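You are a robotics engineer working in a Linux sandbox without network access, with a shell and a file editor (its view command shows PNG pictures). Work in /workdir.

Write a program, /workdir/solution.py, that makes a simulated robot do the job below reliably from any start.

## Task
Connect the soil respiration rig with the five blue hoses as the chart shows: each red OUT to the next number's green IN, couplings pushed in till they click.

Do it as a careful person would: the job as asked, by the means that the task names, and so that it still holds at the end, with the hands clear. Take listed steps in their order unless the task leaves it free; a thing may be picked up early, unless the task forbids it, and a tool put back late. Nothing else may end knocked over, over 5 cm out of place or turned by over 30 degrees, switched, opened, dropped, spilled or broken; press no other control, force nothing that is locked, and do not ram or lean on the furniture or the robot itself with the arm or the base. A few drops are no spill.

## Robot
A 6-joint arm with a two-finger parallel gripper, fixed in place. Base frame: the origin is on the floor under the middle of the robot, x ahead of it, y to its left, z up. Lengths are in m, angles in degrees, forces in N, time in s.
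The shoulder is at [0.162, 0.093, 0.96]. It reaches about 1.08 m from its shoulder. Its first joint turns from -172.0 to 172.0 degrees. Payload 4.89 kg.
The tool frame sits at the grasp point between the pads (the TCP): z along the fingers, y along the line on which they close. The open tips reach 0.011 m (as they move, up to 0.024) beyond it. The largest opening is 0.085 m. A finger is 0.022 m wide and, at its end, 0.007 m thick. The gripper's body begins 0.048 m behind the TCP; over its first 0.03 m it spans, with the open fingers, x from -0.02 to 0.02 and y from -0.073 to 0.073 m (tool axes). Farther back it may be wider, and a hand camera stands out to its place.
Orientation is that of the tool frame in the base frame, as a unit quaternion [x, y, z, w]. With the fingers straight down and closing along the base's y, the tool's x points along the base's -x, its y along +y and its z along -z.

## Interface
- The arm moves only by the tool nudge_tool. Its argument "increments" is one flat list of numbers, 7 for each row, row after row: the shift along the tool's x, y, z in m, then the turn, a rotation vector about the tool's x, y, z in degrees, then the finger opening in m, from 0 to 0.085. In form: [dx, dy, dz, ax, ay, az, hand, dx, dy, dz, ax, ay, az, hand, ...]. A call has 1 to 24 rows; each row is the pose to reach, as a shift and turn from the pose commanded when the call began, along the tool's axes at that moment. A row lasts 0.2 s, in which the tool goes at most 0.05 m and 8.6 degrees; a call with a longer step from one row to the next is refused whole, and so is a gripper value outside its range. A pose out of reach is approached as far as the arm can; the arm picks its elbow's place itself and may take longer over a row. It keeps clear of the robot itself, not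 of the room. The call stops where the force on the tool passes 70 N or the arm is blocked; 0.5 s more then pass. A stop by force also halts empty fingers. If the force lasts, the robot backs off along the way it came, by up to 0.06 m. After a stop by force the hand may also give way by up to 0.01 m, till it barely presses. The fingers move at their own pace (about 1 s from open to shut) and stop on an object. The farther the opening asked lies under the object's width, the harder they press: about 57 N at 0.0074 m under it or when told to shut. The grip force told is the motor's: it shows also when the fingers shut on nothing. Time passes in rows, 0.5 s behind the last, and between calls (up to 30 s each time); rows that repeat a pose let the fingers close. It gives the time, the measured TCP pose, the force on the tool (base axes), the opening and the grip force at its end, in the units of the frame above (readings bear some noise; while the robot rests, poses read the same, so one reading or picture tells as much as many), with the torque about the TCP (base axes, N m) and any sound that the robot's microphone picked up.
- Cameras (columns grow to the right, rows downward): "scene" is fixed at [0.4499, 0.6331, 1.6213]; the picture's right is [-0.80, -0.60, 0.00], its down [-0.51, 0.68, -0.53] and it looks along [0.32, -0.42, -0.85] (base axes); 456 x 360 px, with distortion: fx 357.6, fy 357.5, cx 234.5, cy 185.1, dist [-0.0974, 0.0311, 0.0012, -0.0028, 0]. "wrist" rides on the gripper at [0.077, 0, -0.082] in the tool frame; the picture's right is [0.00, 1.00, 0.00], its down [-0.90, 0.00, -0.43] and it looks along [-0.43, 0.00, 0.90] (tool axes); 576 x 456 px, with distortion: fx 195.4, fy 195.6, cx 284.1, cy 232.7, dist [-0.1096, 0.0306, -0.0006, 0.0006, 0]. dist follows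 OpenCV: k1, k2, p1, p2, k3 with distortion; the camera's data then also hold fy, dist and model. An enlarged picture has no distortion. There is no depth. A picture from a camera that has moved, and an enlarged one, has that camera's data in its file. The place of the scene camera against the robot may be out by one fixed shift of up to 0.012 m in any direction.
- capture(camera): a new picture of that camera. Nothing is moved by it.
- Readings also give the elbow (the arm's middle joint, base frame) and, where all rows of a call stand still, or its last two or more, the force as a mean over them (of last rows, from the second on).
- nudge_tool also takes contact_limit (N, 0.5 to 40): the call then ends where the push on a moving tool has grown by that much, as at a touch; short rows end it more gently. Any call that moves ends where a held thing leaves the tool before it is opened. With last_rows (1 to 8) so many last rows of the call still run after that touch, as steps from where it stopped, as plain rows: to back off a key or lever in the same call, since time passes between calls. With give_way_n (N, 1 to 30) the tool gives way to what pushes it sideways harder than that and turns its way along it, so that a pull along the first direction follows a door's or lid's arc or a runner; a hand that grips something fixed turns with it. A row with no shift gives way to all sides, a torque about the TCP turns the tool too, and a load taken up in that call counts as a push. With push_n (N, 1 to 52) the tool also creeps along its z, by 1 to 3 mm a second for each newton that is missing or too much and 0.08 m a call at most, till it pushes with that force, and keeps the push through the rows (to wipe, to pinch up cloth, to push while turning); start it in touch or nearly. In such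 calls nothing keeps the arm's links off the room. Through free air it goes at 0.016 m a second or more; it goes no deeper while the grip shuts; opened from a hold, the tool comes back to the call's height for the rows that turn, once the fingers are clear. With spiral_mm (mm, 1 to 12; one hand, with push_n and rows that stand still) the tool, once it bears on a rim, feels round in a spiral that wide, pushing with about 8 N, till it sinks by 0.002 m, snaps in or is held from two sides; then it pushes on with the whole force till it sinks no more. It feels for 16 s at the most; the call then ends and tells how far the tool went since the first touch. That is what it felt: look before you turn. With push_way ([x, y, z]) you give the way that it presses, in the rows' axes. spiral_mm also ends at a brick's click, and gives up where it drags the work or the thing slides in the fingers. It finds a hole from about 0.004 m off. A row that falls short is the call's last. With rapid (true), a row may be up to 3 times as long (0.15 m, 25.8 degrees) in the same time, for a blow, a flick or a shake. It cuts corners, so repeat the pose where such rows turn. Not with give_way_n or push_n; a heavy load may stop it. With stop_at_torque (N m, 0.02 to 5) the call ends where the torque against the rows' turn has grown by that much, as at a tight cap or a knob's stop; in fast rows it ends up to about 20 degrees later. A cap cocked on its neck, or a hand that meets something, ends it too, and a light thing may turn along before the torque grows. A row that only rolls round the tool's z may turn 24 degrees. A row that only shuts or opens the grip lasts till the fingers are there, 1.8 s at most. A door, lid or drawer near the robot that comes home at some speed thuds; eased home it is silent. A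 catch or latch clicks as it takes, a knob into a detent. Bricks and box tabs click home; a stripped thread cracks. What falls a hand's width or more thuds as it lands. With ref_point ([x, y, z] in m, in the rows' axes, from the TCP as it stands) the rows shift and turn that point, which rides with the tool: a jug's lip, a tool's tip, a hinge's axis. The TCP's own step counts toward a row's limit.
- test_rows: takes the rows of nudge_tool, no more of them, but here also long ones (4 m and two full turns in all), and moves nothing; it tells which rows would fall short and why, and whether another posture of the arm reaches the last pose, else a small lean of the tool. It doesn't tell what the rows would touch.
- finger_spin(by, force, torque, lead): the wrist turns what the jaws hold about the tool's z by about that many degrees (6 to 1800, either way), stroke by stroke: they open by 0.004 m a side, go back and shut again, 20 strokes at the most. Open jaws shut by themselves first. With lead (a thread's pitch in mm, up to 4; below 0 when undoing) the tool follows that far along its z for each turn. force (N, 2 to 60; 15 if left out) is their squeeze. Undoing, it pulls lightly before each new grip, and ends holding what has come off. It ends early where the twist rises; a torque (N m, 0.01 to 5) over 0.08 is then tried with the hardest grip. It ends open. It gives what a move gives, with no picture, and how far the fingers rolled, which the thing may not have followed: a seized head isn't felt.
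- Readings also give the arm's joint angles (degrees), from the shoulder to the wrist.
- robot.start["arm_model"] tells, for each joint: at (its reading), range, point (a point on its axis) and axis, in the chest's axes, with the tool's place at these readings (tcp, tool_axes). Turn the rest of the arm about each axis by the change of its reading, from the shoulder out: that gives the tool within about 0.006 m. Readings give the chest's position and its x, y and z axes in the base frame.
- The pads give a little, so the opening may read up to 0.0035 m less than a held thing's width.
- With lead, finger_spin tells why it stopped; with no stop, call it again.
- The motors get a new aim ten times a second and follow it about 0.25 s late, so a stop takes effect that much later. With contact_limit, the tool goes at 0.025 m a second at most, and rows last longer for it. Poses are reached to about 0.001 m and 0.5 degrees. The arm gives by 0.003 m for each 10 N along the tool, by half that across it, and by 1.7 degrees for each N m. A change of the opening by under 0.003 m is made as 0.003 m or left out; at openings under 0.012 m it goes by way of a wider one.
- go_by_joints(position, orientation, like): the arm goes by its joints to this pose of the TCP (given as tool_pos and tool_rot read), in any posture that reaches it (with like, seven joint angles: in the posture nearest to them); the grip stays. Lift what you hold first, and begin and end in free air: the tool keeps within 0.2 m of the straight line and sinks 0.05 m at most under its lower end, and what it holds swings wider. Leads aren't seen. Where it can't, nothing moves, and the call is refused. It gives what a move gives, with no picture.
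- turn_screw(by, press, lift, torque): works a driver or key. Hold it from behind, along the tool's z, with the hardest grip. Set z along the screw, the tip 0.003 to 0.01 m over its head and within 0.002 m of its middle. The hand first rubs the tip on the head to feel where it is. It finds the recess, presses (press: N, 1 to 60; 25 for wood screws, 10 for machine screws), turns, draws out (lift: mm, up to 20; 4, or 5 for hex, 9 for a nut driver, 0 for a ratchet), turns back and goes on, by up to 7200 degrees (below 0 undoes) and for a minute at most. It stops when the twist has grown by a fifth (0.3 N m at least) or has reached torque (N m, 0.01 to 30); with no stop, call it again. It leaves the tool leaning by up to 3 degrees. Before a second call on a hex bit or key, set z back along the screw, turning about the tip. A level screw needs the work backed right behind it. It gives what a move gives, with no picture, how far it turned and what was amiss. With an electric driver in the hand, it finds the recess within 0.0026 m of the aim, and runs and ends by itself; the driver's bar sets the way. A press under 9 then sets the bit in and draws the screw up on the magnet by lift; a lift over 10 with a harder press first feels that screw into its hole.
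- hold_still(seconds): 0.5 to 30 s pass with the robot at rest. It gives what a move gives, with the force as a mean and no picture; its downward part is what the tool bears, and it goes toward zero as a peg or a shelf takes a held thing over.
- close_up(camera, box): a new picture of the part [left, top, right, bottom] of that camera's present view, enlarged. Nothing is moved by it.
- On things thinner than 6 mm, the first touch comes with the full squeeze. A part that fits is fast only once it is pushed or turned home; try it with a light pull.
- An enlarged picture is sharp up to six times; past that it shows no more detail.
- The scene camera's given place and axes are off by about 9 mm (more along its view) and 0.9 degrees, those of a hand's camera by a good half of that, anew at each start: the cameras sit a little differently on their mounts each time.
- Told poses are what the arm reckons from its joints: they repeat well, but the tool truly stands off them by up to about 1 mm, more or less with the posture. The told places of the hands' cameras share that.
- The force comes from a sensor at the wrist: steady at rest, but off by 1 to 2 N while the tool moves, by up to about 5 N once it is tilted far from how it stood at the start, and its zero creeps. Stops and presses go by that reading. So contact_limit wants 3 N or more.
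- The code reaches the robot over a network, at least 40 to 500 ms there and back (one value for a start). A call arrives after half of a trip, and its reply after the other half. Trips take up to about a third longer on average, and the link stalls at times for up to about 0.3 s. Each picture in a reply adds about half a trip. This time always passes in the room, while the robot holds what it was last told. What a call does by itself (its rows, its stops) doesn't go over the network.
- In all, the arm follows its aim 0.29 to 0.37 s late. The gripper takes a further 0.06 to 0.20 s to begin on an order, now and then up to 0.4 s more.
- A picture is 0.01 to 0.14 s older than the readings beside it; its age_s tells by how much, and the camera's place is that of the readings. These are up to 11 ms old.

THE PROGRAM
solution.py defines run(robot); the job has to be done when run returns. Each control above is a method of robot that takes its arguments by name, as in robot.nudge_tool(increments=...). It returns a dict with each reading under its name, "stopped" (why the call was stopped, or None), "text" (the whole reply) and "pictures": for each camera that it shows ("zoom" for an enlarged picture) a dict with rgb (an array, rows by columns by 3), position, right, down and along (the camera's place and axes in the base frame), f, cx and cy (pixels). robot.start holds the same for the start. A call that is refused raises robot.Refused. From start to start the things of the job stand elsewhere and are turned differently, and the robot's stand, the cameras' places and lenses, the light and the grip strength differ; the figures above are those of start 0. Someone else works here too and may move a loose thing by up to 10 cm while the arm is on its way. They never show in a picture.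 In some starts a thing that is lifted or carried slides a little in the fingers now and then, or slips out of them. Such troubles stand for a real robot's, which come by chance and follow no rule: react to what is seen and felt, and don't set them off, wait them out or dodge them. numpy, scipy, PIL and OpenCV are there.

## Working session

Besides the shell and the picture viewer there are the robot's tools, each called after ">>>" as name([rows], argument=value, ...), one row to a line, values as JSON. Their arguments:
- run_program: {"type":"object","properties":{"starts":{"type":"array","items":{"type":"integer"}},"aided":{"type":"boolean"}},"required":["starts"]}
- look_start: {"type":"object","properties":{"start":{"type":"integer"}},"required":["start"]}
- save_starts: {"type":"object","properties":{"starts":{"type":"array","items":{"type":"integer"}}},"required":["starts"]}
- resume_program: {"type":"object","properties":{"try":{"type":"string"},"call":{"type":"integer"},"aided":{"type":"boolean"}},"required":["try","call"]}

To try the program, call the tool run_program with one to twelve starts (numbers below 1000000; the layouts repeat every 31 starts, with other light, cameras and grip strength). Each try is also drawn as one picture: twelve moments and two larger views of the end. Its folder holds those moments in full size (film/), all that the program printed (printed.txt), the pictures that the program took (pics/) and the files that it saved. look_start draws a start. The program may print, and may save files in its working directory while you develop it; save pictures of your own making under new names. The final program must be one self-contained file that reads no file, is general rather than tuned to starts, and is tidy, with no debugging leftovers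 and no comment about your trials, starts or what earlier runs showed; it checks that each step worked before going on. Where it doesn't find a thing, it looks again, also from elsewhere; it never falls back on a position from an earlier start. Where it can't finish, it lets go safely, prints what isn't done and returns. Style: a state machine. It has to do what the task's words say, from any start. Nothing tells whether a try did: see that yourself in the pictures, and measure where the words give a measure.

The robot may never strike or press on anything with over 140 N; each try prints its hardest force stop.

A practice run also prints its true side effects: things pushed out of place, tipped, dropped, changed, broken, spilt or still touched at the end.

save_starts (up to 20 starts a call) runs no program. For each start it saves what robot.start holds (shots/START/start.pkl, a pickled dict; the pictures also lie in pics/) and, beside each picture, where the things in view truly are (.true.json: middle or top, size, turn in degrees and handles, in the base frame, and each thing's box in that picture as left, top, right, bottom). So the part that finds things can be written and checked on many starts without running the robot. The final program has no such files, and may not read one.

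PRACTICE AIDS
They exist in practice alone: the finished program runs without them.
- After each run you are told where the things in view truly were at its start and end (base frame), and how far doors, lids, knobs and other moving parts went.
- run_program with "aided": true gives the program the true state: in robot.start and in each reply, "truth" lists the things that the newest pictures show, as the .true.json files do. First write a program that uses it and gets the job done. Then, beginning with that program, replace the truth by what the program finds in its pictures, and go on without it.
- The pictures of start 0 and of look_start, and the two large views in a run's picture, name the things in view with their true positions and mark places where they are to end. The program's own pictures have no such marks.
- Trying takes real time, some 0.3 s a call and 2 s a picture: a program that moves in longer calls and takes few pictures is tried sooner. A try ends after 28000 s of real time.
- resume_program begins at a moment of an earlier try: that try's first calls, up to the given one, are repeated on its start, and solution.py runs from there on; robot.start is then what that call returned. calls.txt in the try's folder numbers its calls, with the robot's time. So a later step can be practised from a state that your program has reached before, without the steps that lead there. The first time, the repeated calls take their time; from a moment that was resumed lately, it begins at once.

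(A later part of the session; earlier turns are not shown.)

View /workdir/pics/m.png

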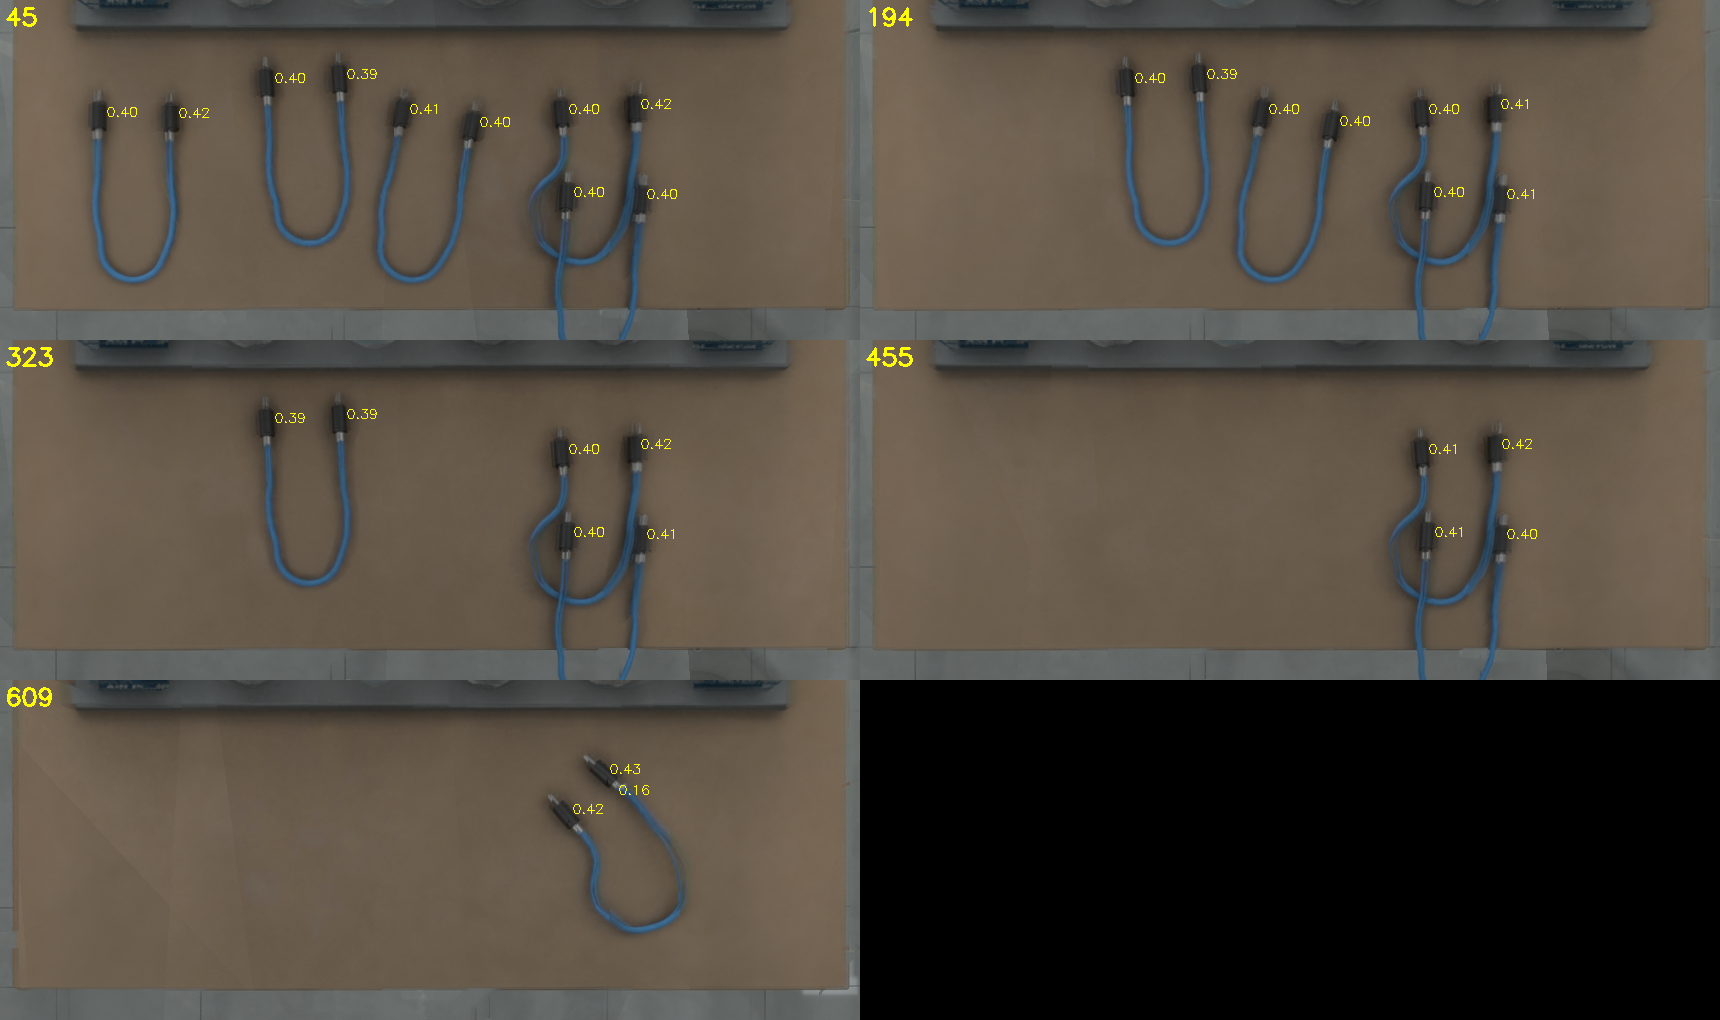

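```bash
cd /workdir && wc -l src/*.py && cat build.sh && cat src/00_head.py src/05_const.py src/10_base.py src/20_arm.py
```

```text
   13 src/00_head.py
   23 src/05_const.py
   89 src/10_base.py
  154 src/20_arm.py
   53 src/30_eye.py
  157 src/40_rig.py
  137 src/50_coupling.py
   84 src/60_table.py
   57 src/70_hand.py
  476 src/80_job.py
 1243 total
#!/bin/bash
# build.sh extra...: solution.py from src plus dev files
cd /workdir; cat src/[0-9]*.py "$@" > solution.py; python3 -m py_compile solution.py
import collections
import enum
import functools
import itertools

import cv2
import numpy as np
from scipy import ndimage
from scipy.optimize import least_squares
from scipy.spatial.distance import cdist
from scipy.spatial.transform import Rotation

X, Y, Z = np.eye(3)

# The rig, in m.
PORT_HEIGHT = 0.107         # top of a port over the table
PORT_PAIR = 0.04            # between the two ports of one station
COLLAR_RADIUS = 0.011
LID_HEIGHT, LID_FRONT, LID_BACK = 0.097, -0.017, 0.055     # over the table, and ahead of the row of ports
BOARD_HEIGHT, BOARD_FRONT = 0.010, -0.031
ARCH_HEIGHT = 0.27          # a connected hose's top over the table

# A coupling, along its axis from its middle towards its tip, in m.
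TIP, SLEEVE_FRONT, SLEEVE_BACK, FERRULE_BACK = 0.0245, 0.0115, -0.0145, -0.0245
TIP_RADIUS, SLEEVE_RADIUS, FERRULE_RADIUS, HOSE_RADIUS = 0.0032, 0.0079, 0.0045, 0.003
SEATED = 0.012              # the middle of a coupling that has clicked, over its port
MOST_RISE = 0.0022          # a coupling seen higher than this over its seat has not clicked
HOSE_LENGTH = 0.315         # between the ferrules
HANG_ASIDE, HANG_BELOW = 0.057, 0.064   # where the free coupling hangs from an upright one

# The hand, in m.
PAD_END, PAD_HALF = 0.0235, 0.011       # the pads' ends beyond the TCP when they hold a sleeve; half their width
GRIP_BEHIND = 0.007         # the middle of the pads' hold behind a coupling's middle
CLEAR_ROWS = 0.56           # the share of the hand camera's picture that lies above the fingers
FOLD_OPEN, FOLD_SHUT = 145, 154         # the fifth joint's limit, in degrees, that keeps the fingers off the forearm
WRIST_ROOM = 0.095          # kept between the wrist's joints and the table


def unit(v):
    v = np.asarray(v, float)
    return v / np.linalg.norm(v, axis=-1, keepdims=True)


def norm(v):
    return float(np.linalg.norm(v))


def turn(axis, degrees):
    return Rotation.from_rotvec(unit(axis) * degrees, degrees=True).as_matrix()


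def rotvec(matrix):
    return Rotation.from_matrix(matrix).as_rotvec(degrees=True)


def angle(a, b):
    return float(np.degrees(np.arccos(np.clip(unit(a) @ unit(b), -1, 1))))


def across(v, axis):
    """The part of v that is square to the unit vector axis."""
    return v - np.sum(v * axis, -1, keepdims=True) * axis


class View:
    """One picture with its camera model; mount corrects the told place of the camera."""

    def __init__(self, picture, mount=None):
        self.rgb = np.asarray(picture["rgb"])
        self.f = np.array([picture["f"], picture.get("fy", picture["f"])], float)
        self.centre = np.array([picture["cx"], picture["cy"]], float)
        self.dist = np.array(picture.get("dist", np.zeros(5)), float)
        self.told_pos = np.array(picture["position"], float)
        axes = np.stack([picture["right"], picture["down"], picture["along"]], 1)
        self.told_rot = Rotation.from_matrix(axes).as_matrix()
        self.size = np.array(self.rgb.shape[1::-1])
        self.set_mount(np.zeros(6) if mount is None else mount)

    def set_mount(self, mount):
        self.pos = self.told_pos + self.told_rot @ mount[:3]
        self.rot = self.told_rot @ Rotation.from_rotvec(mount[3:]).as_matrix()

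    def project(self, points):
        """Pixels of points; those behind or far beside the camera land far outside."""
        q = (np.asarray(points) - self.pos) @ self.rot
        depth = np.maximum(q[..., 2], 1e-4)
        x, y = q[..., 0] / depth, q[..., 1] / depth
        k1, k2, p1, p2 = self.dist[:4]
        r2 = np.minimum(x * x + y * y, 25.0)
        k = 1 + k1 * r2 + k2 * r2 * r2
        u = x * k + 2 * p1 * x * y + p2 * (r2 + 2 * x * x)
        v = y * k + p1 * (r2 + 2 * y * y) + 2 * p2 * x * y
        return np.clip(np.stack([u, v], -1) * self.f + self.centre, -1e4, 1e4)

    def rays(self, pixels):
        pixels = np.asarray(pixels, float)
        lens = np.array([[self.f[0], 0, self.centre[0]], [0, self.f[1], self.centre[1]], [0, 0, 1]])
        flat = cv2.undistortPointsIter(pixels.reshape(-1, 1, 2), lens, self.dist, None, None,
                                       (cv2.TERM_CRITERIA_COUNT, 30, 0)).reshape(-1, 2)
        rays = unit(np.c_[flat, np.ones(len(flat))]) @ self.rot.T
        return rays.reshape(pixels.shape[:-1] + (3,))

    def sees(self, points, margin=0):
        pixels = self.project(points)
        return np.all((pixels >= margin) & (pixels <= self.size - 1 - margin), -1)

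    def tones(self):
        """Two values a pixel: the logarithm of its brightness, and how blue it is."""
        r, g, b = np.moveaxis(cv2.GaussianBlur(self.rgb.astype(np.float32), (0, 0), 0.7), -1, 0)
        return np.dstack([np.log((r + g + b) / 3 + 10), (b - r) / (b + r + 30)])

    def sample(self, points, image=None):
        """The tones, or the values of image, where points are seen; not a number outside the picture."""
        image = self.tones if image is None else image
        pixels = self.project(points).astype(np.float32).reshape(-1, 2)
        block = np.resize(pixels, (len(pixels) // 1024 + 1, 1024, 2))
        values = cv2.remap(image, block, None, cv2.INTER_LINEAR, borderValue=(np.nan,) * 4)
        return values.reshape(block.size // 2, -1)[:len(pixels)].reshape(points.shape[:-1] + image.shape[2:])


def level_grid(low, high, z, step):
    """Points of a level rectangle; rows run along x, columns along y."""
    x, y = np.meshgrid(np.arange(low[0], high[0], step), np.arange(low[1], high[1], step), indexing="ij")
    return np.stack([x, y, np.full_like(x, z)], -1)


class Setback(Exception):
    """A step did not work; the state machine decides how to go on."""


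class Kinematics:
    """The arm's joints, used to stay inside their ranges."""

    USED = [0, 1, 3, 4, 5, 6]

    def __init__(self, start):
        model = start["arm_model"]
        self.origin = np.array(start["chest position"], float)
        self.at = np.array(model["at"], float)[self.USED]
        self.low, self.high = np.array(model["range"], float)[self.USED].T
        self.points = np.array(model["point"], float)[self.USED]
        self.axes = unit(np.array(model["axis"], float)[self.USED])
        self.tcp = np.array(model["tcp"], float)
        self.tool = Rotation.from_matrix(np.array(model["tool_axes"], float).T).as_matrix()

    def forward(self, joints):
        """Tool position and rotation, and each joint's point and axis."""
        turns = Rotation.from_rotvec(self.axes * (joints - self.at)[:, None], degrees=True).as_matrix()
        rot, shift, points, axes = np.eye(3), self.origin, [], []
        for point, axis, step in zip(self.points, self.axes, turns):
            points.append(rot @ point + shift)
            axes.append(rot @ axis)
            rot = rot @ step
            shift = points[-1] - rot @ point
        return rot @ self.tcp + shift, rot @ self.tool, np.array(points), np.array(axes)

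    def solve(self, pos, rot, seed, margin, fold):
        """Joint angles for a pose in the posture of seed, or None."""
        joints = np.array(seed, float)
        for _ in range(40):
            at, held, points, axes = self.forward(joints)
            error = np.r_[pos - at, 0.3 * np.radians(rotvec(rot @ held.T))]
            if norm(error) < 2e-4:
                joints[5] = (joints[5] + 180) % 360 - 180
                inside = np.all((joints > self.low + margin) & (joints < self.high - margin))
                return joints if inside and joints[2] > 12 and 15 < joints[4] < fold else None
            jacobian = np.c_[np.cross(axes, at - points), 0.3 * axes].T
            step = np.degrees(np.linalg.solve(jacobian.T @ jacobian + 1e-5 * np.eye(6), jacobian.T @ error))
            joints += step * min(1.0, 20 / np.abs(step[:5]).max(initial=1e-9))
        return None


class Arm:
    """Moves in the base frame, on top of the robot's rows."""

    def __init__(self, robot):
        self.robot = robot
        self.kinematics = Kinematics(robot.start)
        self.opening = float(robot.start["finger_gap"])
        self.floor = -np.inf
        self.clicked = False
        self.read(robot.start)

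    def read(self, reply):
        self.reply = reply
        self.pos = np.array(reply["tool_pos"], float)
        self.rot = Rotation.from_quat(reply["tool_rot"]).as_matrix()
        self.joints = np.array(reply["joint angles"], float)[Kinematics.USED]
        self.gap = float(reply["finger_gap"])
        self.force = np.array(reply.get("mean force", reply["contact_force"]), float)
        self.clicked |= any(sound in str(reply.get("heard")) for sound in ("snap", "click"))
        return reply

    def solve(self, pos, rot, margin=1.5, fold=FOLD_OPEN):
        """Joint angles for a pose, from a seed that has the elbow up and the wrist unflipped."""
        heading = np.degrees(np.arctan2(pos[1], pos[0])) - 10
        seed = np.array([heading, 30, 100, 150, 90, 0.0])
        held = self.kinematics.forward(seed)[1]
        seed[5] = np.degrees(np.arctan2(rot[:, 0] @ held[:, 1], rot[:, 0] @ held[:, 0]))
        joints = self.kinematics.solve(pos, rot, seed, margin, fold)
        if joints is None or self.kinematics.forward(joints)[2][3:, 2].min() < self.floor + WRIST_ROOM:
            return None
        return joints

    def reaches(self, places, rot, margin=2.5, fold=FOLD_OPEN):
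        """Whether the tool can go through these places, turned as rot, with no joint at its end."""
        solved = [self.solve(pos, rot, margin, fold) for pos in places]
        return all(joints is not None for joints in solved) and np.ptp(solved, axis=0).max() < 90

    def rows(self, poses, **options):
        """Runs poses, given in the base frame, as the rows of one call."""
        rows = [np.r_[self.rot.T @ (pos - self.pos), rotvec(self.rot.T @ rot), self.opening] for pos, rot in poses]
        return self.read(self.robot.nudge_tool(increments=np.concatenate(rows).tolist(), **options))

    def path(self, pos, rot, step, swing):
        """A straight line on which the tool turns as the joints do, so never through a joint's end."""
        goal = self.solve(pos, rot, 0.5, FOLD_SHUT + 4)
        if goal is None:
            raise Setback("a pose is out of reach")
        shares = np.linspace(0, 1, 41)
        turns = Rotation.from_matrix([self.kinematics.forward(self.joints + s * (goal - self.joints))[1]
                                      for s in shares])
        longest = np.degrees((turns[1:] * turns[:-1].inv()).magnitude()).max() * 40
        count = int(max(norm(pos - self.pos) / step, longest / swing)) + 1
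        slack = rotvec(turns[0].as_matrix().T @ self.rot)
        poses = []
        for s in np.arange(1, count) / count:
            held = self.kinematics.forward(self.joints + s * (goal - self.joints))[1]
            poses.append((self.pos + s * (pos - self.pos),
                          held @ Rotation.from_rotvec((1 - s) * slack, degrees=True).as_matrix()))
        return poses + [(pos, rot)]

    def move(self, pos=None, rot=None, opening=None, step=0.035, swing=7.0, **options):
        """Goes to a pose, or raises a setback."""
        pos = self.pos if pos is None else np.asarray(pos, float)
        rot = self.rot if rot is None else rot
        if opening is not None:
            self.opening = float(opening)
        while True:
            poses = self.path(pos, rot, step, swing)
            if self.rows(poses[:20], **options)["stopped"]:
                raise Setback("the arm " + self.reply["stopped"].split(";")[0])
            if len(poses) <= 20:
                break
        if norm(pos - self.pos) > 0.01:
            raise Setback("the arm fell short of a pose")

    def settle(self, pos, rot):
        """Takes out what a move has left."""
        if norm(pos - self.pos) > 0.0004 or norm(rotvec(self.rot.T @ rot)) > 0.4:
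            self.move(pos, rot, step=0.004, swing=2.0)

    def press_down(self, lowest, most):
        """Presses in short steps till the tool is at height lowest, bears most newtons or a click is heard.
        The push is then taken off again."""
        begin, idle, asked = self.pos, self.force[2], 0.0
        while self.pos[2] > lowest and self.force[2] - idle < most and not self.clicked and asked < 0.07:
            asked += 0.003
            if self.rows([(self.pos - 0.003 * Z, self.rot)] * 2)["stopped"]:
                raise Setback("a push " + self.reply["stopped"].split(";")[0])
        reached = self.pos[2]
        self.rows([(self.pos + (asked - (begin[2] - reached)) * Z, self.rot)] * 2)
        return reached

    def hemmed_in(self):
        """Whether the hand meets resistance a little to both sides, along the line on which the fingers close."""
        way, idle, pushes = self.rot[:, 1], self.force, []
        for shift in (0.002, -0.004, 0.002):
            self.rows([(self.pos + shift * way, self.rot)] * 3)
            pushes.append((self.force - idle) @ way)
        return pushes[0] < -2.5 and pushes[1] > 2.5

    def grip(self, opening):
        self.opening = float(opening)
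        self.rows([(self.pos, self.rot)])

    def rest(self, seconds):
        self.read(self.robot.hold_still(seconds=seconds))
```

```bash
cd /workdir && cat src/30_eye.py src/40_rig.py
```

```text
class Eye:
    """The hand camera: aims it and takes pictures."""

    def __init__(self, robot, arm):
        self.robot, self.arm = robot, arm
        self.mount = np.zeros(6)
        self.lens = self.picture()
        self.place = arm.rot.T @ (self.lens.told_pos - arm.pos)
        self.axes = arm.rot.T @ self.lens.told_rot

    def picture(self, box=None):
        if box is None:
            reply = self.robot.capture(camera="wrist")
        else:
            reply = self.robot.close_up(camera="wrist", box=[int(round(edge)) for edge in box])
        return View(next(iter(reply["pictures"].values())), self.mount)

    def pixels(self, points):
        """Where points lie in the camera's present view."""
        self.lens.told_pos = self.arm.pos + self.arm.rot @ self.place
        self.lens.told_rot = self.arm.rot @ self.axes
        self.lens.set_mount(self.mount)
        return self.lens.project(points)

    def enlarge(self, points, clear=True):
        """An enlarged picture that holds these points, if wanted only from above the fingers."""
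        size = self.lens.size
        limit = size * [1, CLEAR_ROWS if clear else 1]
        pixels = np.clip(self.pixels(np.reshape(points, (-1, 3))), 0, limit)
        share = max(((pixels.max(0) - pixels.min(0)) / size).max(), 1 / 6)
        half = np.minimum(size * share, limit) / 2
        middle = np.clip((pixels.max(0) + pixels.min(0)) / 2, half, limit - half)
        return self.picture(np.r_[middle - half, middle + half])

    def pose_for(self, eye, target, heading, raise_by=20.0):
        """The tool's pose that shows target from eye, raise_by degrees above the picture's middle."""
        along = unit(target - eye)
        right = unit(across(np.cross(Z, heading), along))
        camera = turn(right, -raise_by) @ np.stack([right, np.cross(along, right), along], 1)
        rot = camera @ self.axes.T
        return eye - rot @ self.place, rot

    def go(self, eye, target, heading, raise_by=20.0, opening=None):
        """Looks at target from eye, or from as near to it as the arm reaches."""
        home = np.array([0.5, 0.1, eye[2]])
        for share, swivel in itertools.product(np.arange(0, 0.8, 0.05), (0, 14, -14)):
            pos, rot = self.pose_for(eye + share * (home - eye), target, turn(Z, swivel) @ heading, raise_by)
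            if self.arm.solve(pos, rot, 4.0) is not None:
                self.arm.move(pos, rot, opening)
                return
        raise Setback("a viewpoint is out of reach")


def find_rings(view):
    """Red and green patches with a round hole: (red?, the hole's pixel)."""
    r, g, b = np.moveaxis(cv2.GaussianBlur(view.rgb.astype(np.float32), (0, 0), 0.6), -1, 0)
    total = r + g + b + 30
    rings = []
    for red, score in ((True, (r - 1.5 * g) / total), (False, (g - np.maximum(r, b)) / total)):
        coloured = score[score > 0.05]
        if coloured.size < 30:
            continue
        mask = (score > max(0.04, 0.4 * np.percentile(coloured, 70))).astype(np.uint8)
        outlines, tree = cv2.findContours(mask, cv2.RETR_CCOMP, cv2.CHAIN_APPROX_NONE)
        for outline, links in zip(outlines, tree[0] if outlines else []):
            if links[3] < 0 or len(outline) < 10:
                continue
            middle, sides, tilt = cv2.fitEllipse(outline)
            if cv2.contourArea(outline) < 0.88 * np.pi * sides[0] * sides[1] / 4:
                continue
            around = np.zeros_like(mask)
            cv2.ellipse(around, (middle, (1.6 * sides[0], 1.6 * sides[1]), tilt), 1, 1)
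            if around.any() and mask[around > 0].mean() > 0.9:
                rings.append((red, np.array(middle)))
    return rings


def gather_rings(views, rings, z, reach, baseline=0.05):
    """Groups the rings whose rays meet at height z: (place, red?, [(view, pixel), ...])."""
    groups = []
    for view, found in zip(views, rings):
        for red, pixel in found:
            ray = view.rays(pixel)
            if ray[2] > -0.3:
                continue
            place = view.pos + ray * (z - view.pos[2]) / ray[2]
            for places, colour, seen in groups:
                if colour == red and norm(np.mean(places, 0) - place) < reach:
                    places.append(place)
                    seen.append((view, pixel))
                    break
            else:
                groups.append(([place], red, [(view, pixel)]))
    return [(np.mean(places, 0), red, seen) for places, red, seen in groups
            if max(norm(view.pos - seen[0][0].pos) for view, _ in seen) >= baseline]


def in_one_row(groups, tolerance):
    """The most groups that lie on one line."""
    best = []
    for first, _, _ in groups:
        for second, _, _ in groups:
            if norm(second - first) > 0.1:
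                way = unit(second - first)
                row = [group for group in groups if norm(across(group[0] - first, way)) < tolerance]
                best = max(best, row, key=len)
    return best


def rough_ports(views):
    """The places of the ports, at whichever height the views agree best; none if they don't agree."""
    rings = [find_rings(view) for view in views]
    top = min(view.pos[2] for view in views) - 0.1
    heights = np.arange(0.55, top, 0.005)
    counts = np.array([len(in_one_row(gather_rings(views, rings, z, 0.012), 0.01)) for z in heights], float)
    if counts.max() < 4:
        return None
    z = heights[np.argmax(ndimage.gaussian_filter1d(counts, 2))]
    return np.array([place for place, _, _ in in_one_row(gather_rings(views, rings, z, 0.02, 0.0), 0.012)])


def calibrate(views, z):
    """Fits the ports' places and the camera's mount together: (mount, places, red?)."""
    rings = [find_rings(view) for view in views]
    mount = np.zeros(6)
    for reach in (0.018, 0.004):
        ports = in_one_row(gather_rings(views, rings, z, reach), 0.008)
        if len(ports) < 4:
            raise Setback("too few ports are seen")

        def misfit(values):
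            for view in views:
                view.set_mount(values[:6])
            errors = [(view.project(place) - pixel) * norm(place - view.pos) / view.f
                      for place, (_, _, seen) in zip(values[6:].reshape(-1, 3), ports) for view, pixel in seen]
            return 1000 * np.concatenate(errors + [values[:3] * 0.03, values[3:6] * 0.015])

        fit = least_squares(misfit, np.concatenate([mount] + [place for place, _, _ in ports]),
                            loss="soft_l1", f_scale=0.3, x_scale=0.001)
        if np.median(np.abs(misfit(fit.x))) > 1.0 and reach < 0.01:
            raise Setback("the views of the ports do not agree")
        mount, z = fit.x[:6], float(np.median(fit.x[8::3]))
    ports = in_one_row(gather_rings(views, rings, z, 0.006, 0.0), 0.004)
    return mount, np.array([place for place, _, _ in ports]), [red for _, red, _ in ports]


class Port:
    """One port; state is None while it is free, else "in" or, once its coupling is seen to be home, "home"."""

    def __init__(self, place, red, station):
        self.place, self.red, self.state, self.mate = place, red, None, None
        self.name = f"{'OUT' if red else 'IN'} {station}"


class Rig:
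    """The row of ports. Its frame: ahead points from the robot's side to the chart, left along the row."""

    def __init__(self, places):
        self.middle = (places.max(0) + places.min(0)) / 2
        way = np.linalg.svd((places - places.mean(0))[:, :2])[2][0]
        ahead = np.array([way[1], -way[0], 0.0])
        self.ahead = ahead * np.sign(ahead @ self.middle)
        self.left = np.cross(Z, self.ahead)
        self.table = float(np.median(places[:, 2])) - PORT_HEIGHT
        self.ports, self.links = [], []

    def at(self, ahead, left, up):
        """A point from the middle of the row of ports; up counts from the table."""
        ahead, left, up = (np.asarray(value, float)[..., None] for value in (ahead, left, up))
        return self.middle * [1, 1, 0] + ahead * self.ahead + left * self.left + (up + self.table) * Z

    def local(self, points):
        offset = points - self.at(0, 0, 0)
        return np.stack([offset @ self.ahead, offset @ self.left, offset[..., 2]], -1)

    def chain(self, places, reds):
        """Pairs each OUT with the next station's IN; the first station has an OUT alone, the last an IN."""
        order = np.argsort(places @ self.left)
        order = order if reds[order[0]] else order[::-1]
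        stations = np.split(order, np.flatnonzero(np.abs(np.diff(places[order] @ self.left)) > 1.4 * PORT_PAIR) + 1)
        if [sorted(reds[port] for port in station) for station in stations] != [[True]] + 4 * [[False, True]] + [[False]]:
            raise Setback("the ports seen do not make up the six stations")
        self.ports = [Port(places[port], reds[port], number + 1)
                      for number, station in enumerate(stations) for port in station]
        self.links = list(zip([port for port in self.ports if port.red], [port for port in self.ports if not port.red]))
        for first, second in self.links:
            first.mate, second.mate = second, first

    def balls(self, without=None):
        """Balls (x, y, z, radius) on the rig, on the chart behind it, and on the hoses that stand in its ports."""
        reach = np.abs(self.local(np.array([port.place for port in self.ports]))[:, 1]).max() + 0.06
        profile = ([(BOARD_FRONT, BOARD_HEIGHT)] + [(LID_FRONT, up) for up in np.arange(LID_HEIGHT, 0, -0.008)]
                   + [(ahead, LID_HEIGHT) for ahead in np.arange(LID_FRONT, LID_BACK, 0.008)]
                   + [(0.11 + 0.2 * up, up) for up in np.arange(0, 0.3, 0.02)])
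        ahead, up = np.array(profile).T
        surface = self.at(ahead[:, None], np.arange(-reach, reach, 0.008), up[:, None]).reshape(-1, 3)
        balls = [np.c_[surface, np.zeros(len(surface))]]
        for port in self.ports:
            if port is not without:
                balls.append([[*(port.place - 0.007 * Z), COLLAR_RADIUS]])
            if port is not without and port.state:
                heights = np.arange(0.006, 0.13, 0.006)
                balls.append(np.c_[port.place + heights[:, None] * Z, np.where(heights < 0.025, SLEEVE_RADIUS, 0.005)])
        for first, second in self.links:
            if first.state and second.state:
                top = np.linspace(first.place, second.place, 12) + (ARCH_HEIGHT - PORT_HEIGHT - 0.025) * Z
                balls.append(np.c_[top, np.full(len(top), 0.02)])
        return np.concatenate(balls)
```

```bash
cd /workdir && cat src/50_coupling.py src/60_table.py src/70_hand.py
```

```text
Coupling = collections.namedtuple("Coupling", "middle axis score")


# Edges of a coupling: how they show, and whether they can be trusted between the fingers.
DARK, ANY, BLUE_INSIDE, BLUE_OUTSIDE = range(4)
FLANKS = [  # look, trusted, radius, places along the axis
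    (DARK, False, SLEEVE_RADIUS, np.linspace(SLEEVE_BACK + 0.002, SLEEVE_FRONT - 0.002, 7)),
    (ANY, True, TIP_RADIUS, np.array([0.015, 0.018, 0.021])),
    (ANY, True, FERRULE_RADIUS, np.array([-0.019, -0.021, -0.023])),
    (BLUE_INSIDE, False, HOSE_RADIUS, np.array([-0.029, -0.032]))]
ENDS = [  # look, trusted, place along the axis, radius of the end face, radius of what stands on it, places across
    (ANY, True, TIP, 0.002, 0.0, np.array([-0.001, 0.001])),
    (DARK, True, SLEEVE_FRONT, 0.0074, TIP_RADIUS, np.array([-6.2, -5.2, -4.2, -2, -0.7, 0.7, 2, 4.2, 5.2, 6.2]) / 1000),
    (DARK, False, SLEEVE_BACK, 0.0074, FERRULE_RADIUS, np.array([-6, -3, -1, 1, 3, 6]) / 1000),
    (BLUE_OUTSIDE, True, FERRULE_BACK, 0.0038, HOSE_RADIUS, np.array([-1.8, -0.6, 0.6, 1.8]) / 1000)]


def outline(view, middles, axes):
    """The outlines of couplings as the view sees them: points, ways outwards, looks, trusted?"""
    middles, axes = middles[:, None], axes[:, None]
    to_eye = view.pos - middles
    near = unit(across(to_eye, axes))
    side = np.cross(axes, near)
    height = np.sum(to_eye * axes, -1, keepdims=True)
    edges = []
    for (look, trusted, radius, along), sign in itertools.product(FLANKS, (-1, 1)):
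        edges.append((middles + along[:, None] * axes + sign * radius * side, sign * side, look, trusted))
    for look, trusted, along, radius, inner, offsets in ENDS:
        offsets, out = offsets[:, None], np.sign(along)
        rim = np.sqrt(radius ** 2 - offsets ** 2)
        on_face = np.where(np.abs(offsets) < inner, np.sqrt(np.abs(inner ** 2 - offsets ** 2)), -rim)
        nearness = np.where(out * (height - along) > 0, on_face, rim)
        edges.append((middles + along * axes + offsets * side + nearness * near, out * axes, look, trusted))
    counts = [points.shape[1] for points, _, _, _ in edges]
    points, ways, looks, trusted = zip(*edges)
    return (np.concatenate(points, 1), np.repeat(np.concatenate(ways, 1), counts, 1),
            np.repeat(looks, counts), np.repeat(trusted, counts))


def likeness(views, middles, axes, blur, held=False):
    """How well couplings at these poses fit the pictures, with edges taken as about blur wide."""
    total, count = np.zeros(len(middles)), np.zeros(len(middles))
    for view in views:
        points, ways, looks, trusted = outline(view, middles, axes)
        width = max(blur, 1.2 * norm(middles[0] - view.pos) / view.f[0])
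        step = sum(view.sample(points + w * ways) - view.sample(points - w * ways) for w in (width / 2, width)) / 2
        lighter, bluer = step[..., 0], step[..., 1]
        other = np.hypot(lighter, bluer)
        edges = np.choose(looks, [lighter, 0.5 * other, np.maximum(-bluer, 0.4 * other), 2 * bluer])
        edges = np.sign(edges) * (np.sqrt(np.abs(edges) + 0.05) - np.sqrt(0.05))
        core = view.sample(middles[:, None] + np.array([5, 0, -5, -10, -30, -35])[:, None] / 1000 * axes[:, None])
        sleeve, hose = core[:, :4].max(1), core[:, 4:].mean(1)
        body = (np.minimum(hose[:, 1] - sleeve[:, 1], 0.2) + np.minimum(hose[:, 1], 0.2)
                + 0.5 * np.minimum(hose[:, 0] - sleeve[:, 0], 0.3))
        score = edges[:, trusted].mean(1) if held and blur < 0.0007 else edges.mean(1) + 0.6 * (body - 0.55)
        total += np.nan_to_num(score)
        count += np.isfinite(score)
    return total / np.maximum(count, min(2, len(views)))


def refine(views, guess, spread, swing, rounds=16):
    """Improves a coupling's pose by drawing ever narrower samples round it; spread in m, swing in degrees."""
    random = np.random.default_rng(0)
    first = unit(np.cross(guess.axis, np.eye(3)[np.argmin(np.abs(guess.axis))]))
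    tilts = np.radians(swing) * np.stack([first, np.cross(guess.axis, first)])
    mean, scatter = np.zeros(5), np.eye(5)
    for blur in np.geomspace(0.002, 0.0002, rounds):
        draws = random.multivariate_normal(mean, scatter, 250)
        middles, axes = guess.middle + draws[:, :3] * spread, unit(guess.axis + draws[:, 3:] @ tilts)
        best = draws[np.argsort(0.002 * np.sum(draws ** 2, 1) - likeness(views, middles, axes, blur))[:40]]
        scatter = 0.3 * scatter + 0.8 * (best - mean).T @ (best - mean) / len(best)
        mean = best.mean(0)
    middle, axis = guess.middle + mean[:3] * spread, unit(guess.axis + mean[3:] @ tilts)
    return Coupling(middle, axis, float(likeness(views, middle[None], axis[None], 0.001)[0]))


def directions(way, cone, step=12):
    """Unit vectors within cone degrees of way, about step degrees apart."""
    count = int(41253 / step ** 2)
    z = np.linspace(-1, 1, count)
    azimuth = np.arange(count) * np.pi * (3 - np.sqrt(5))
    every = np.stack([np.sqrt(1 - z * z) * np.cos(azimuth), np.sqrt(1 - z * z) * np.sin(azimuth), z], 1)
    return every[every @ way >= np.cos(np.radians(cone))]


def seen_by_all(views, points, value):
    """The least value(tones) that the views show at points, of those that see them, two at least."""
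    values = np.array([value(view.sample(points)) for view in views])
    enough = np.isfinite(values).sum(0) >= min(2, len(views))
    return np.where(enough, np.fmin.reduce(values, 0), -np.inf)


def find_couplings(views, spots, axes, most, least=0.15):
    """Couplings with their middles near spots and their axes near one of axes, the best first."""
    darkness = seen_by_all(views, spots, lambda tones: -tones[..., 0] - 3 * np.maximum(tones[..., 1] - 0.15, 0))
    order = np.argsort(-darkness)[:6000]
    spots, darkness = spots[order], darkness[order]
    spots = spots[darkness > darkness[0] - 0.9]
    middles, axes = np.repeat(spots, len(axes), 0), np.tile(axes, (len(spots), 1))
    for along in (-0.03, -0.036):
        blue = seen_by_all(views, middles + along * axes, lambda tones: tones[..., 1]) > 0.15
        middles, axes = middles[blue], axes[blue]
    if not len(middles):
        return []
    pick = np.random.default_rng(0).permutation(len(middles))[:30000]
    middles, axes = middles[pick], axes[pick]
    scores = likeness(views, middles, axes, 0.003)
    found = []
    for _ in range(2 * most + 2):
        best = np.argmax(scores)
        if scores[best] < 0.3 * least:
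            break
        coupling = refine(views, Coupling(middles[best], axes[best], 0), 0.002, 8, 10)
        for middle in (middles[best], coupling.middle):
            scores[np.linalg.norm(middles - middle, axis=1) < 0.011] = -1
        if coupling.score > least and all(norm(coupling.middle - other.middle) > 0.012 for other in found):
            found.append(coupling)
    return sorted(found, key=lambda coupling: -coupling.score)[:most]


def box_grid(middle, half, step):
    """Points that fill a box."""
    ranges = [np.arange(-reach, reach + step / 2, step) for reach in np.broadcast_to(half, 3)]
    return middle + np.stack(np.meshgrid(*ranges, indexing="ij"), -1).reshape(-1, 3)


def rise_of(port, views):
    """How far the coupling in a port stands over its seat; None if none is seen there."""
    rises, asides = np.arange(-0.004, 0.014, 0.00025), np.arange(-0.002, 0.0021, 0.00025)
    scores = 0
    for view in views:
        side = unit(np.cross(Z, port.place - view.pos))
        middles = (port.place + (SEATED + rises[:, None, None]) * Z + asides[:, None] * side).reshape(-1, 3)
        scores += likeness([view], middles, np.tile(-Z, (len(middles), 1)), 0.0006).reshape(len(rises), -1).max(1)
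    return rises[np.argmax(scores)] if scores.max() / len(views) > 0.2 else None


def hose_evidence(views, points):
    """How clearly the views agree on the middle of a blue hose at points, from 0 to about 1."""
    total, count = 0, 0
    for view in views:
        sharp = np.clip((view.tones[..., 1] - 0.05) / 0.25, 0, 1)
        value = view.sample(points, cv2.GaussianBlur(sharp, (0, 0), view.f[0] / 235))
        total, count = total + np.nan_to_num(value), count + np.isfinite(value)
    return total / np.maximum(count, 2)


def body_of(coupling):
    """Balls (x, y, z, radius) that make up a coupling."""
    along = np.array([0.021, 0.015, 0.005, -0.002, -0.008, -0.021])
    radii = [TIP_RADIUS] * 2 + [SLEEVE_RADIUS + 0.001] * 3 + [FERRULE_RADIUS]
    return np.c_[coupling.middle + along[:, None] * coupling.axis, radii]


class Table:
    """The loose hoses before the rig, each followed from every coupling that is seen."""

    STEP = 0.002
    LOW, HIGH = np.array([-0.46, -0.52, 0.001]), np.array([-0.03, 0.52, 0.026])

    def __init__(self, views, rig):
        self.rig = rig
        cells = np.meshgrid(*(np.arange(low, high, self.STEP) for low, high in zip(self.LOW, self.HIGH)), indexing="ij")
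        self.blue = hose_evidence(views, rig.at(*cells))
        ahead, left = np.meshgrid(*(np.arange(low, high, 0.003) for low, high in zip(self.LOW[:2], self.HIGH[:2])))
        level = np.array([turn(Z, degrees) @ X for degrees in range(0, 360, 8)])
        self.couplings = find_couplings(views, rig.at(ahead, left, 0.009).reshape(-1, 3), level, 10)
        self.hoses = [self.trace(coupling) for coupling in self.couplings]

    def trace(self, coupling, step=0.005, width=400):
        """Points along the hose of a coupling, found by keeping the best of many smooth continuations."""
        start = self.rig.local(coupling.middle + FERRULE_BACK * coupling.axis)
        heading = np.arctan2(-coupling.axis @ self.rig.left, -coupling.axis @ self.rig.ahead)
        states = np.array([[*start, heading, 0.0, 0.0]])
        paths = states[:, None, :3]
        options = np.array(list(itertools.product(np.radians([-6, -3, -1, 0, 1, 3, 6]), (-0.0007, 0, 0.0007))))
        for _ in range(round(HOSE_LENGTH / step)):
            parents = np.repeat(np.arange(len(states)), len(options))
            x, y, z, heading, bend, score = states[parents].T
            change, rise = np.tile(options, (len(states), 1)).T
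            bend = 0.8 * bend + change
            heading = heading + bend
            x, y, z = x + step * np.cos(heading), y + step * np.sin(heading), np.maximum(z + rise, 0.002)
            seen = ndimage.map_coordinates(self.blue, ((np.c_[x, y, z] - self.LOW) / self.STEP).T, order=1)
            score = score + seen - 12 * change ** 2 - 2 * bend ** 2 - 15 * abs(rise)
            order = np.argsort(-score)
            alike = np.round(np.c_[x, y, z, heading][order] / [0.001, 0.001, 0.0007, 0.08]) @ [1e9, 1e6, 1e3, 1]
            keep = order[np.sort(np.unique(alike, return_index=True)[1])[:width]]
            states = np.c_[x, y, z, heading, bend, score][keep]
            paths = np.concatenate([paths[parents[keep]], states[:, None, :3]], 1)
        return self.rig.at(*paths[0].T)

    def balls(self, index):
        hose = self.hoses[index]
        return np.r_[body_of(self.couplings[index]), np.c_[hose, np.full(len(hose), HOSE_RADIUS)]]

    def same_hose(self, first, second):
        return np.median(cdist(self.hoses[first][:, :2], self.hoses[second][:, :2]).min(1)) < 0.004

    def burden(self, index):
        """How far other hoses lie over this one where they cross it, in m; below 0 if it lies on top."""
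        ends = [other for other in range(len(self.hoses)) if self.same_hose(index, other)]
        own = np.concatenate([self.balls(end) for end in ends])
        worst = -0.008
        for other in set(range(len(self.hoses))) - set(ends):
            balls = self.balls(other)
            apart = cdist(own[:, :2], balls[:, :2]) - own[:, 3:] - balls[:, 3]
            for i, j in np.argwhere(apart < -0.002):
                near_own, near_other = apart[:, j] < 0.012, apart[i] < 0.012
                worst = max(worst, balls[near_other, 2].mean() - own[near_own, 2].mean())
        return worst

    def beside(self, index):
        """The balls of everything but this coupling and the beginning of its hose."""
        coupling = self.couplings[index]
        balls = np.concatenate([self.balls(other) for other in range(len(self.hoses))])
        offset = balls[:, :3] - coupling.middle
        own = (np.linalg.norm(across(offset, coupling.axis), axis=1) < 0.005) & (np.abs(offset @ coupling.axis) < 0.05)
        return balls[~own]


Grasp = collections.namedtuple("Grasp", "pos rot opening belly cost")


def hand_frame(axis, belly, lean):
    """The tool's rotation with the fingers lean degrees off axis towards belly, and the camera on the tip's side."""
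    cos, sin = np.cos(np.radians(lean)), np.sin(np.radians(lean))
    z, x = cos * axis + sin * belly, sin * axis - cos * belly
    return np.stack([x, np.cross(z, x), z], 1)


def fingers_down(rot):
    """rot, tilted by the shortest way till the fingers point down."""
    return turn(np.cross(rot[:, 2], -Z) + 1e-9, angle(rot[:, 2], -Z)) @ rot


def hand_room(pos, rot, opening, balls, floor):
    """The least distance of pads, fingers, body, wrist and camera from the balls and the floor."""
    pad = opening / 2
    low, high = np.array([[(-PAD_HALF, pad, -0.014), (PAD_HALF, pad + 0.007, PAD_END)],
                          [(-0.009, pad, -0.025), (0.009, pad + 0.013, 0.016)],
                          [(-0.016, pad, -0.05), (0.016, pad + 0.03, -0.02)],
                          [(-0.02, 0, -0.08), (0.02, 0.066, -0.045)],
                          [(-0.062, 0, -0.3), (0.05, 0.05, -0.07)],
                          [(0.03, 0, -0.125), (0.098, 0.018, -0.07)]]).transpose(1, 0, 2)
    points = (balls[:, :3] - pos) @ rot
    points[:, 1] = np.abs(points[:, 1])
    outside = np.maximum(low - points[:, None], points[:, None] - high)
    distances = np.linalg.norm(np.maximum(outside, 0), axis=2) + np.minimum(outside.max(2), 0) - balls[:, 3:]
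    up = rot[2] * [1, -np.sign(rot[2, 1]), 1]
    lowest = pos[2] + np.minimum(low * up, high * up).sum(1).min()
    return min(distances.min(initial=1.0), 0.003 + 2 * (lowest - floor))


def plan_grasp(arm, coupling, balls, wanted, rolls=range(-90, 91, 15)):
    """The best way to take a coupling by its sleeve, coming as nearly along wanted as there is room; or None."""
    balls = balls[np.linalg.norm(balls[:, :3] - coupling.middle, axis=1) < 0.33]
    facing = unit(across(wanted, coupling.axis))
    lying = abs(coupling.axis[2]) < 0.5
    options = []
    for roll, skew, lean, opening in itertools.product(rolls, (0, 4, -4, 8, -8), (55, 45, 65), (0.036, 0.029, 0.024)):
        cost = abs(roll) / 30 + abs(skew) / 5 + (0.036 - opening) * 100 + abs(lean - (55 if lying else 45)) / 10
        options.append((cost, roll, skew, lean, opening))
    best = None
    for cost, roll, skew, lean, opening in sorted(options):
        if best is not None and cost >= best.cost:
            break
        belly = turn(coupling.axis, roll) @ facing
        rot = hand_frame(turn(belly, skew) @ coupling.axis, belly, lean)
        depth = 0.0 if lying else 0.004
        pos = coupling.middle - (0.002 + depth / 2) * coupling.axis + (depth - PAD_END) * rot[:, 2]
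        room = min(hand_room(pos - back * belly, rot, opening, balls, arm.floor) for back in (0, 0.015, 0.04))
        cost += 1500 * max(0.003 - room, 0)
        if room > -0.008 and (best is None or cost < best.cost) and arm.reaches([pos, pos - 0.1 * belly], rot):
            best = Grasp(pos, rot, opening, belly, cost)
    return best
```

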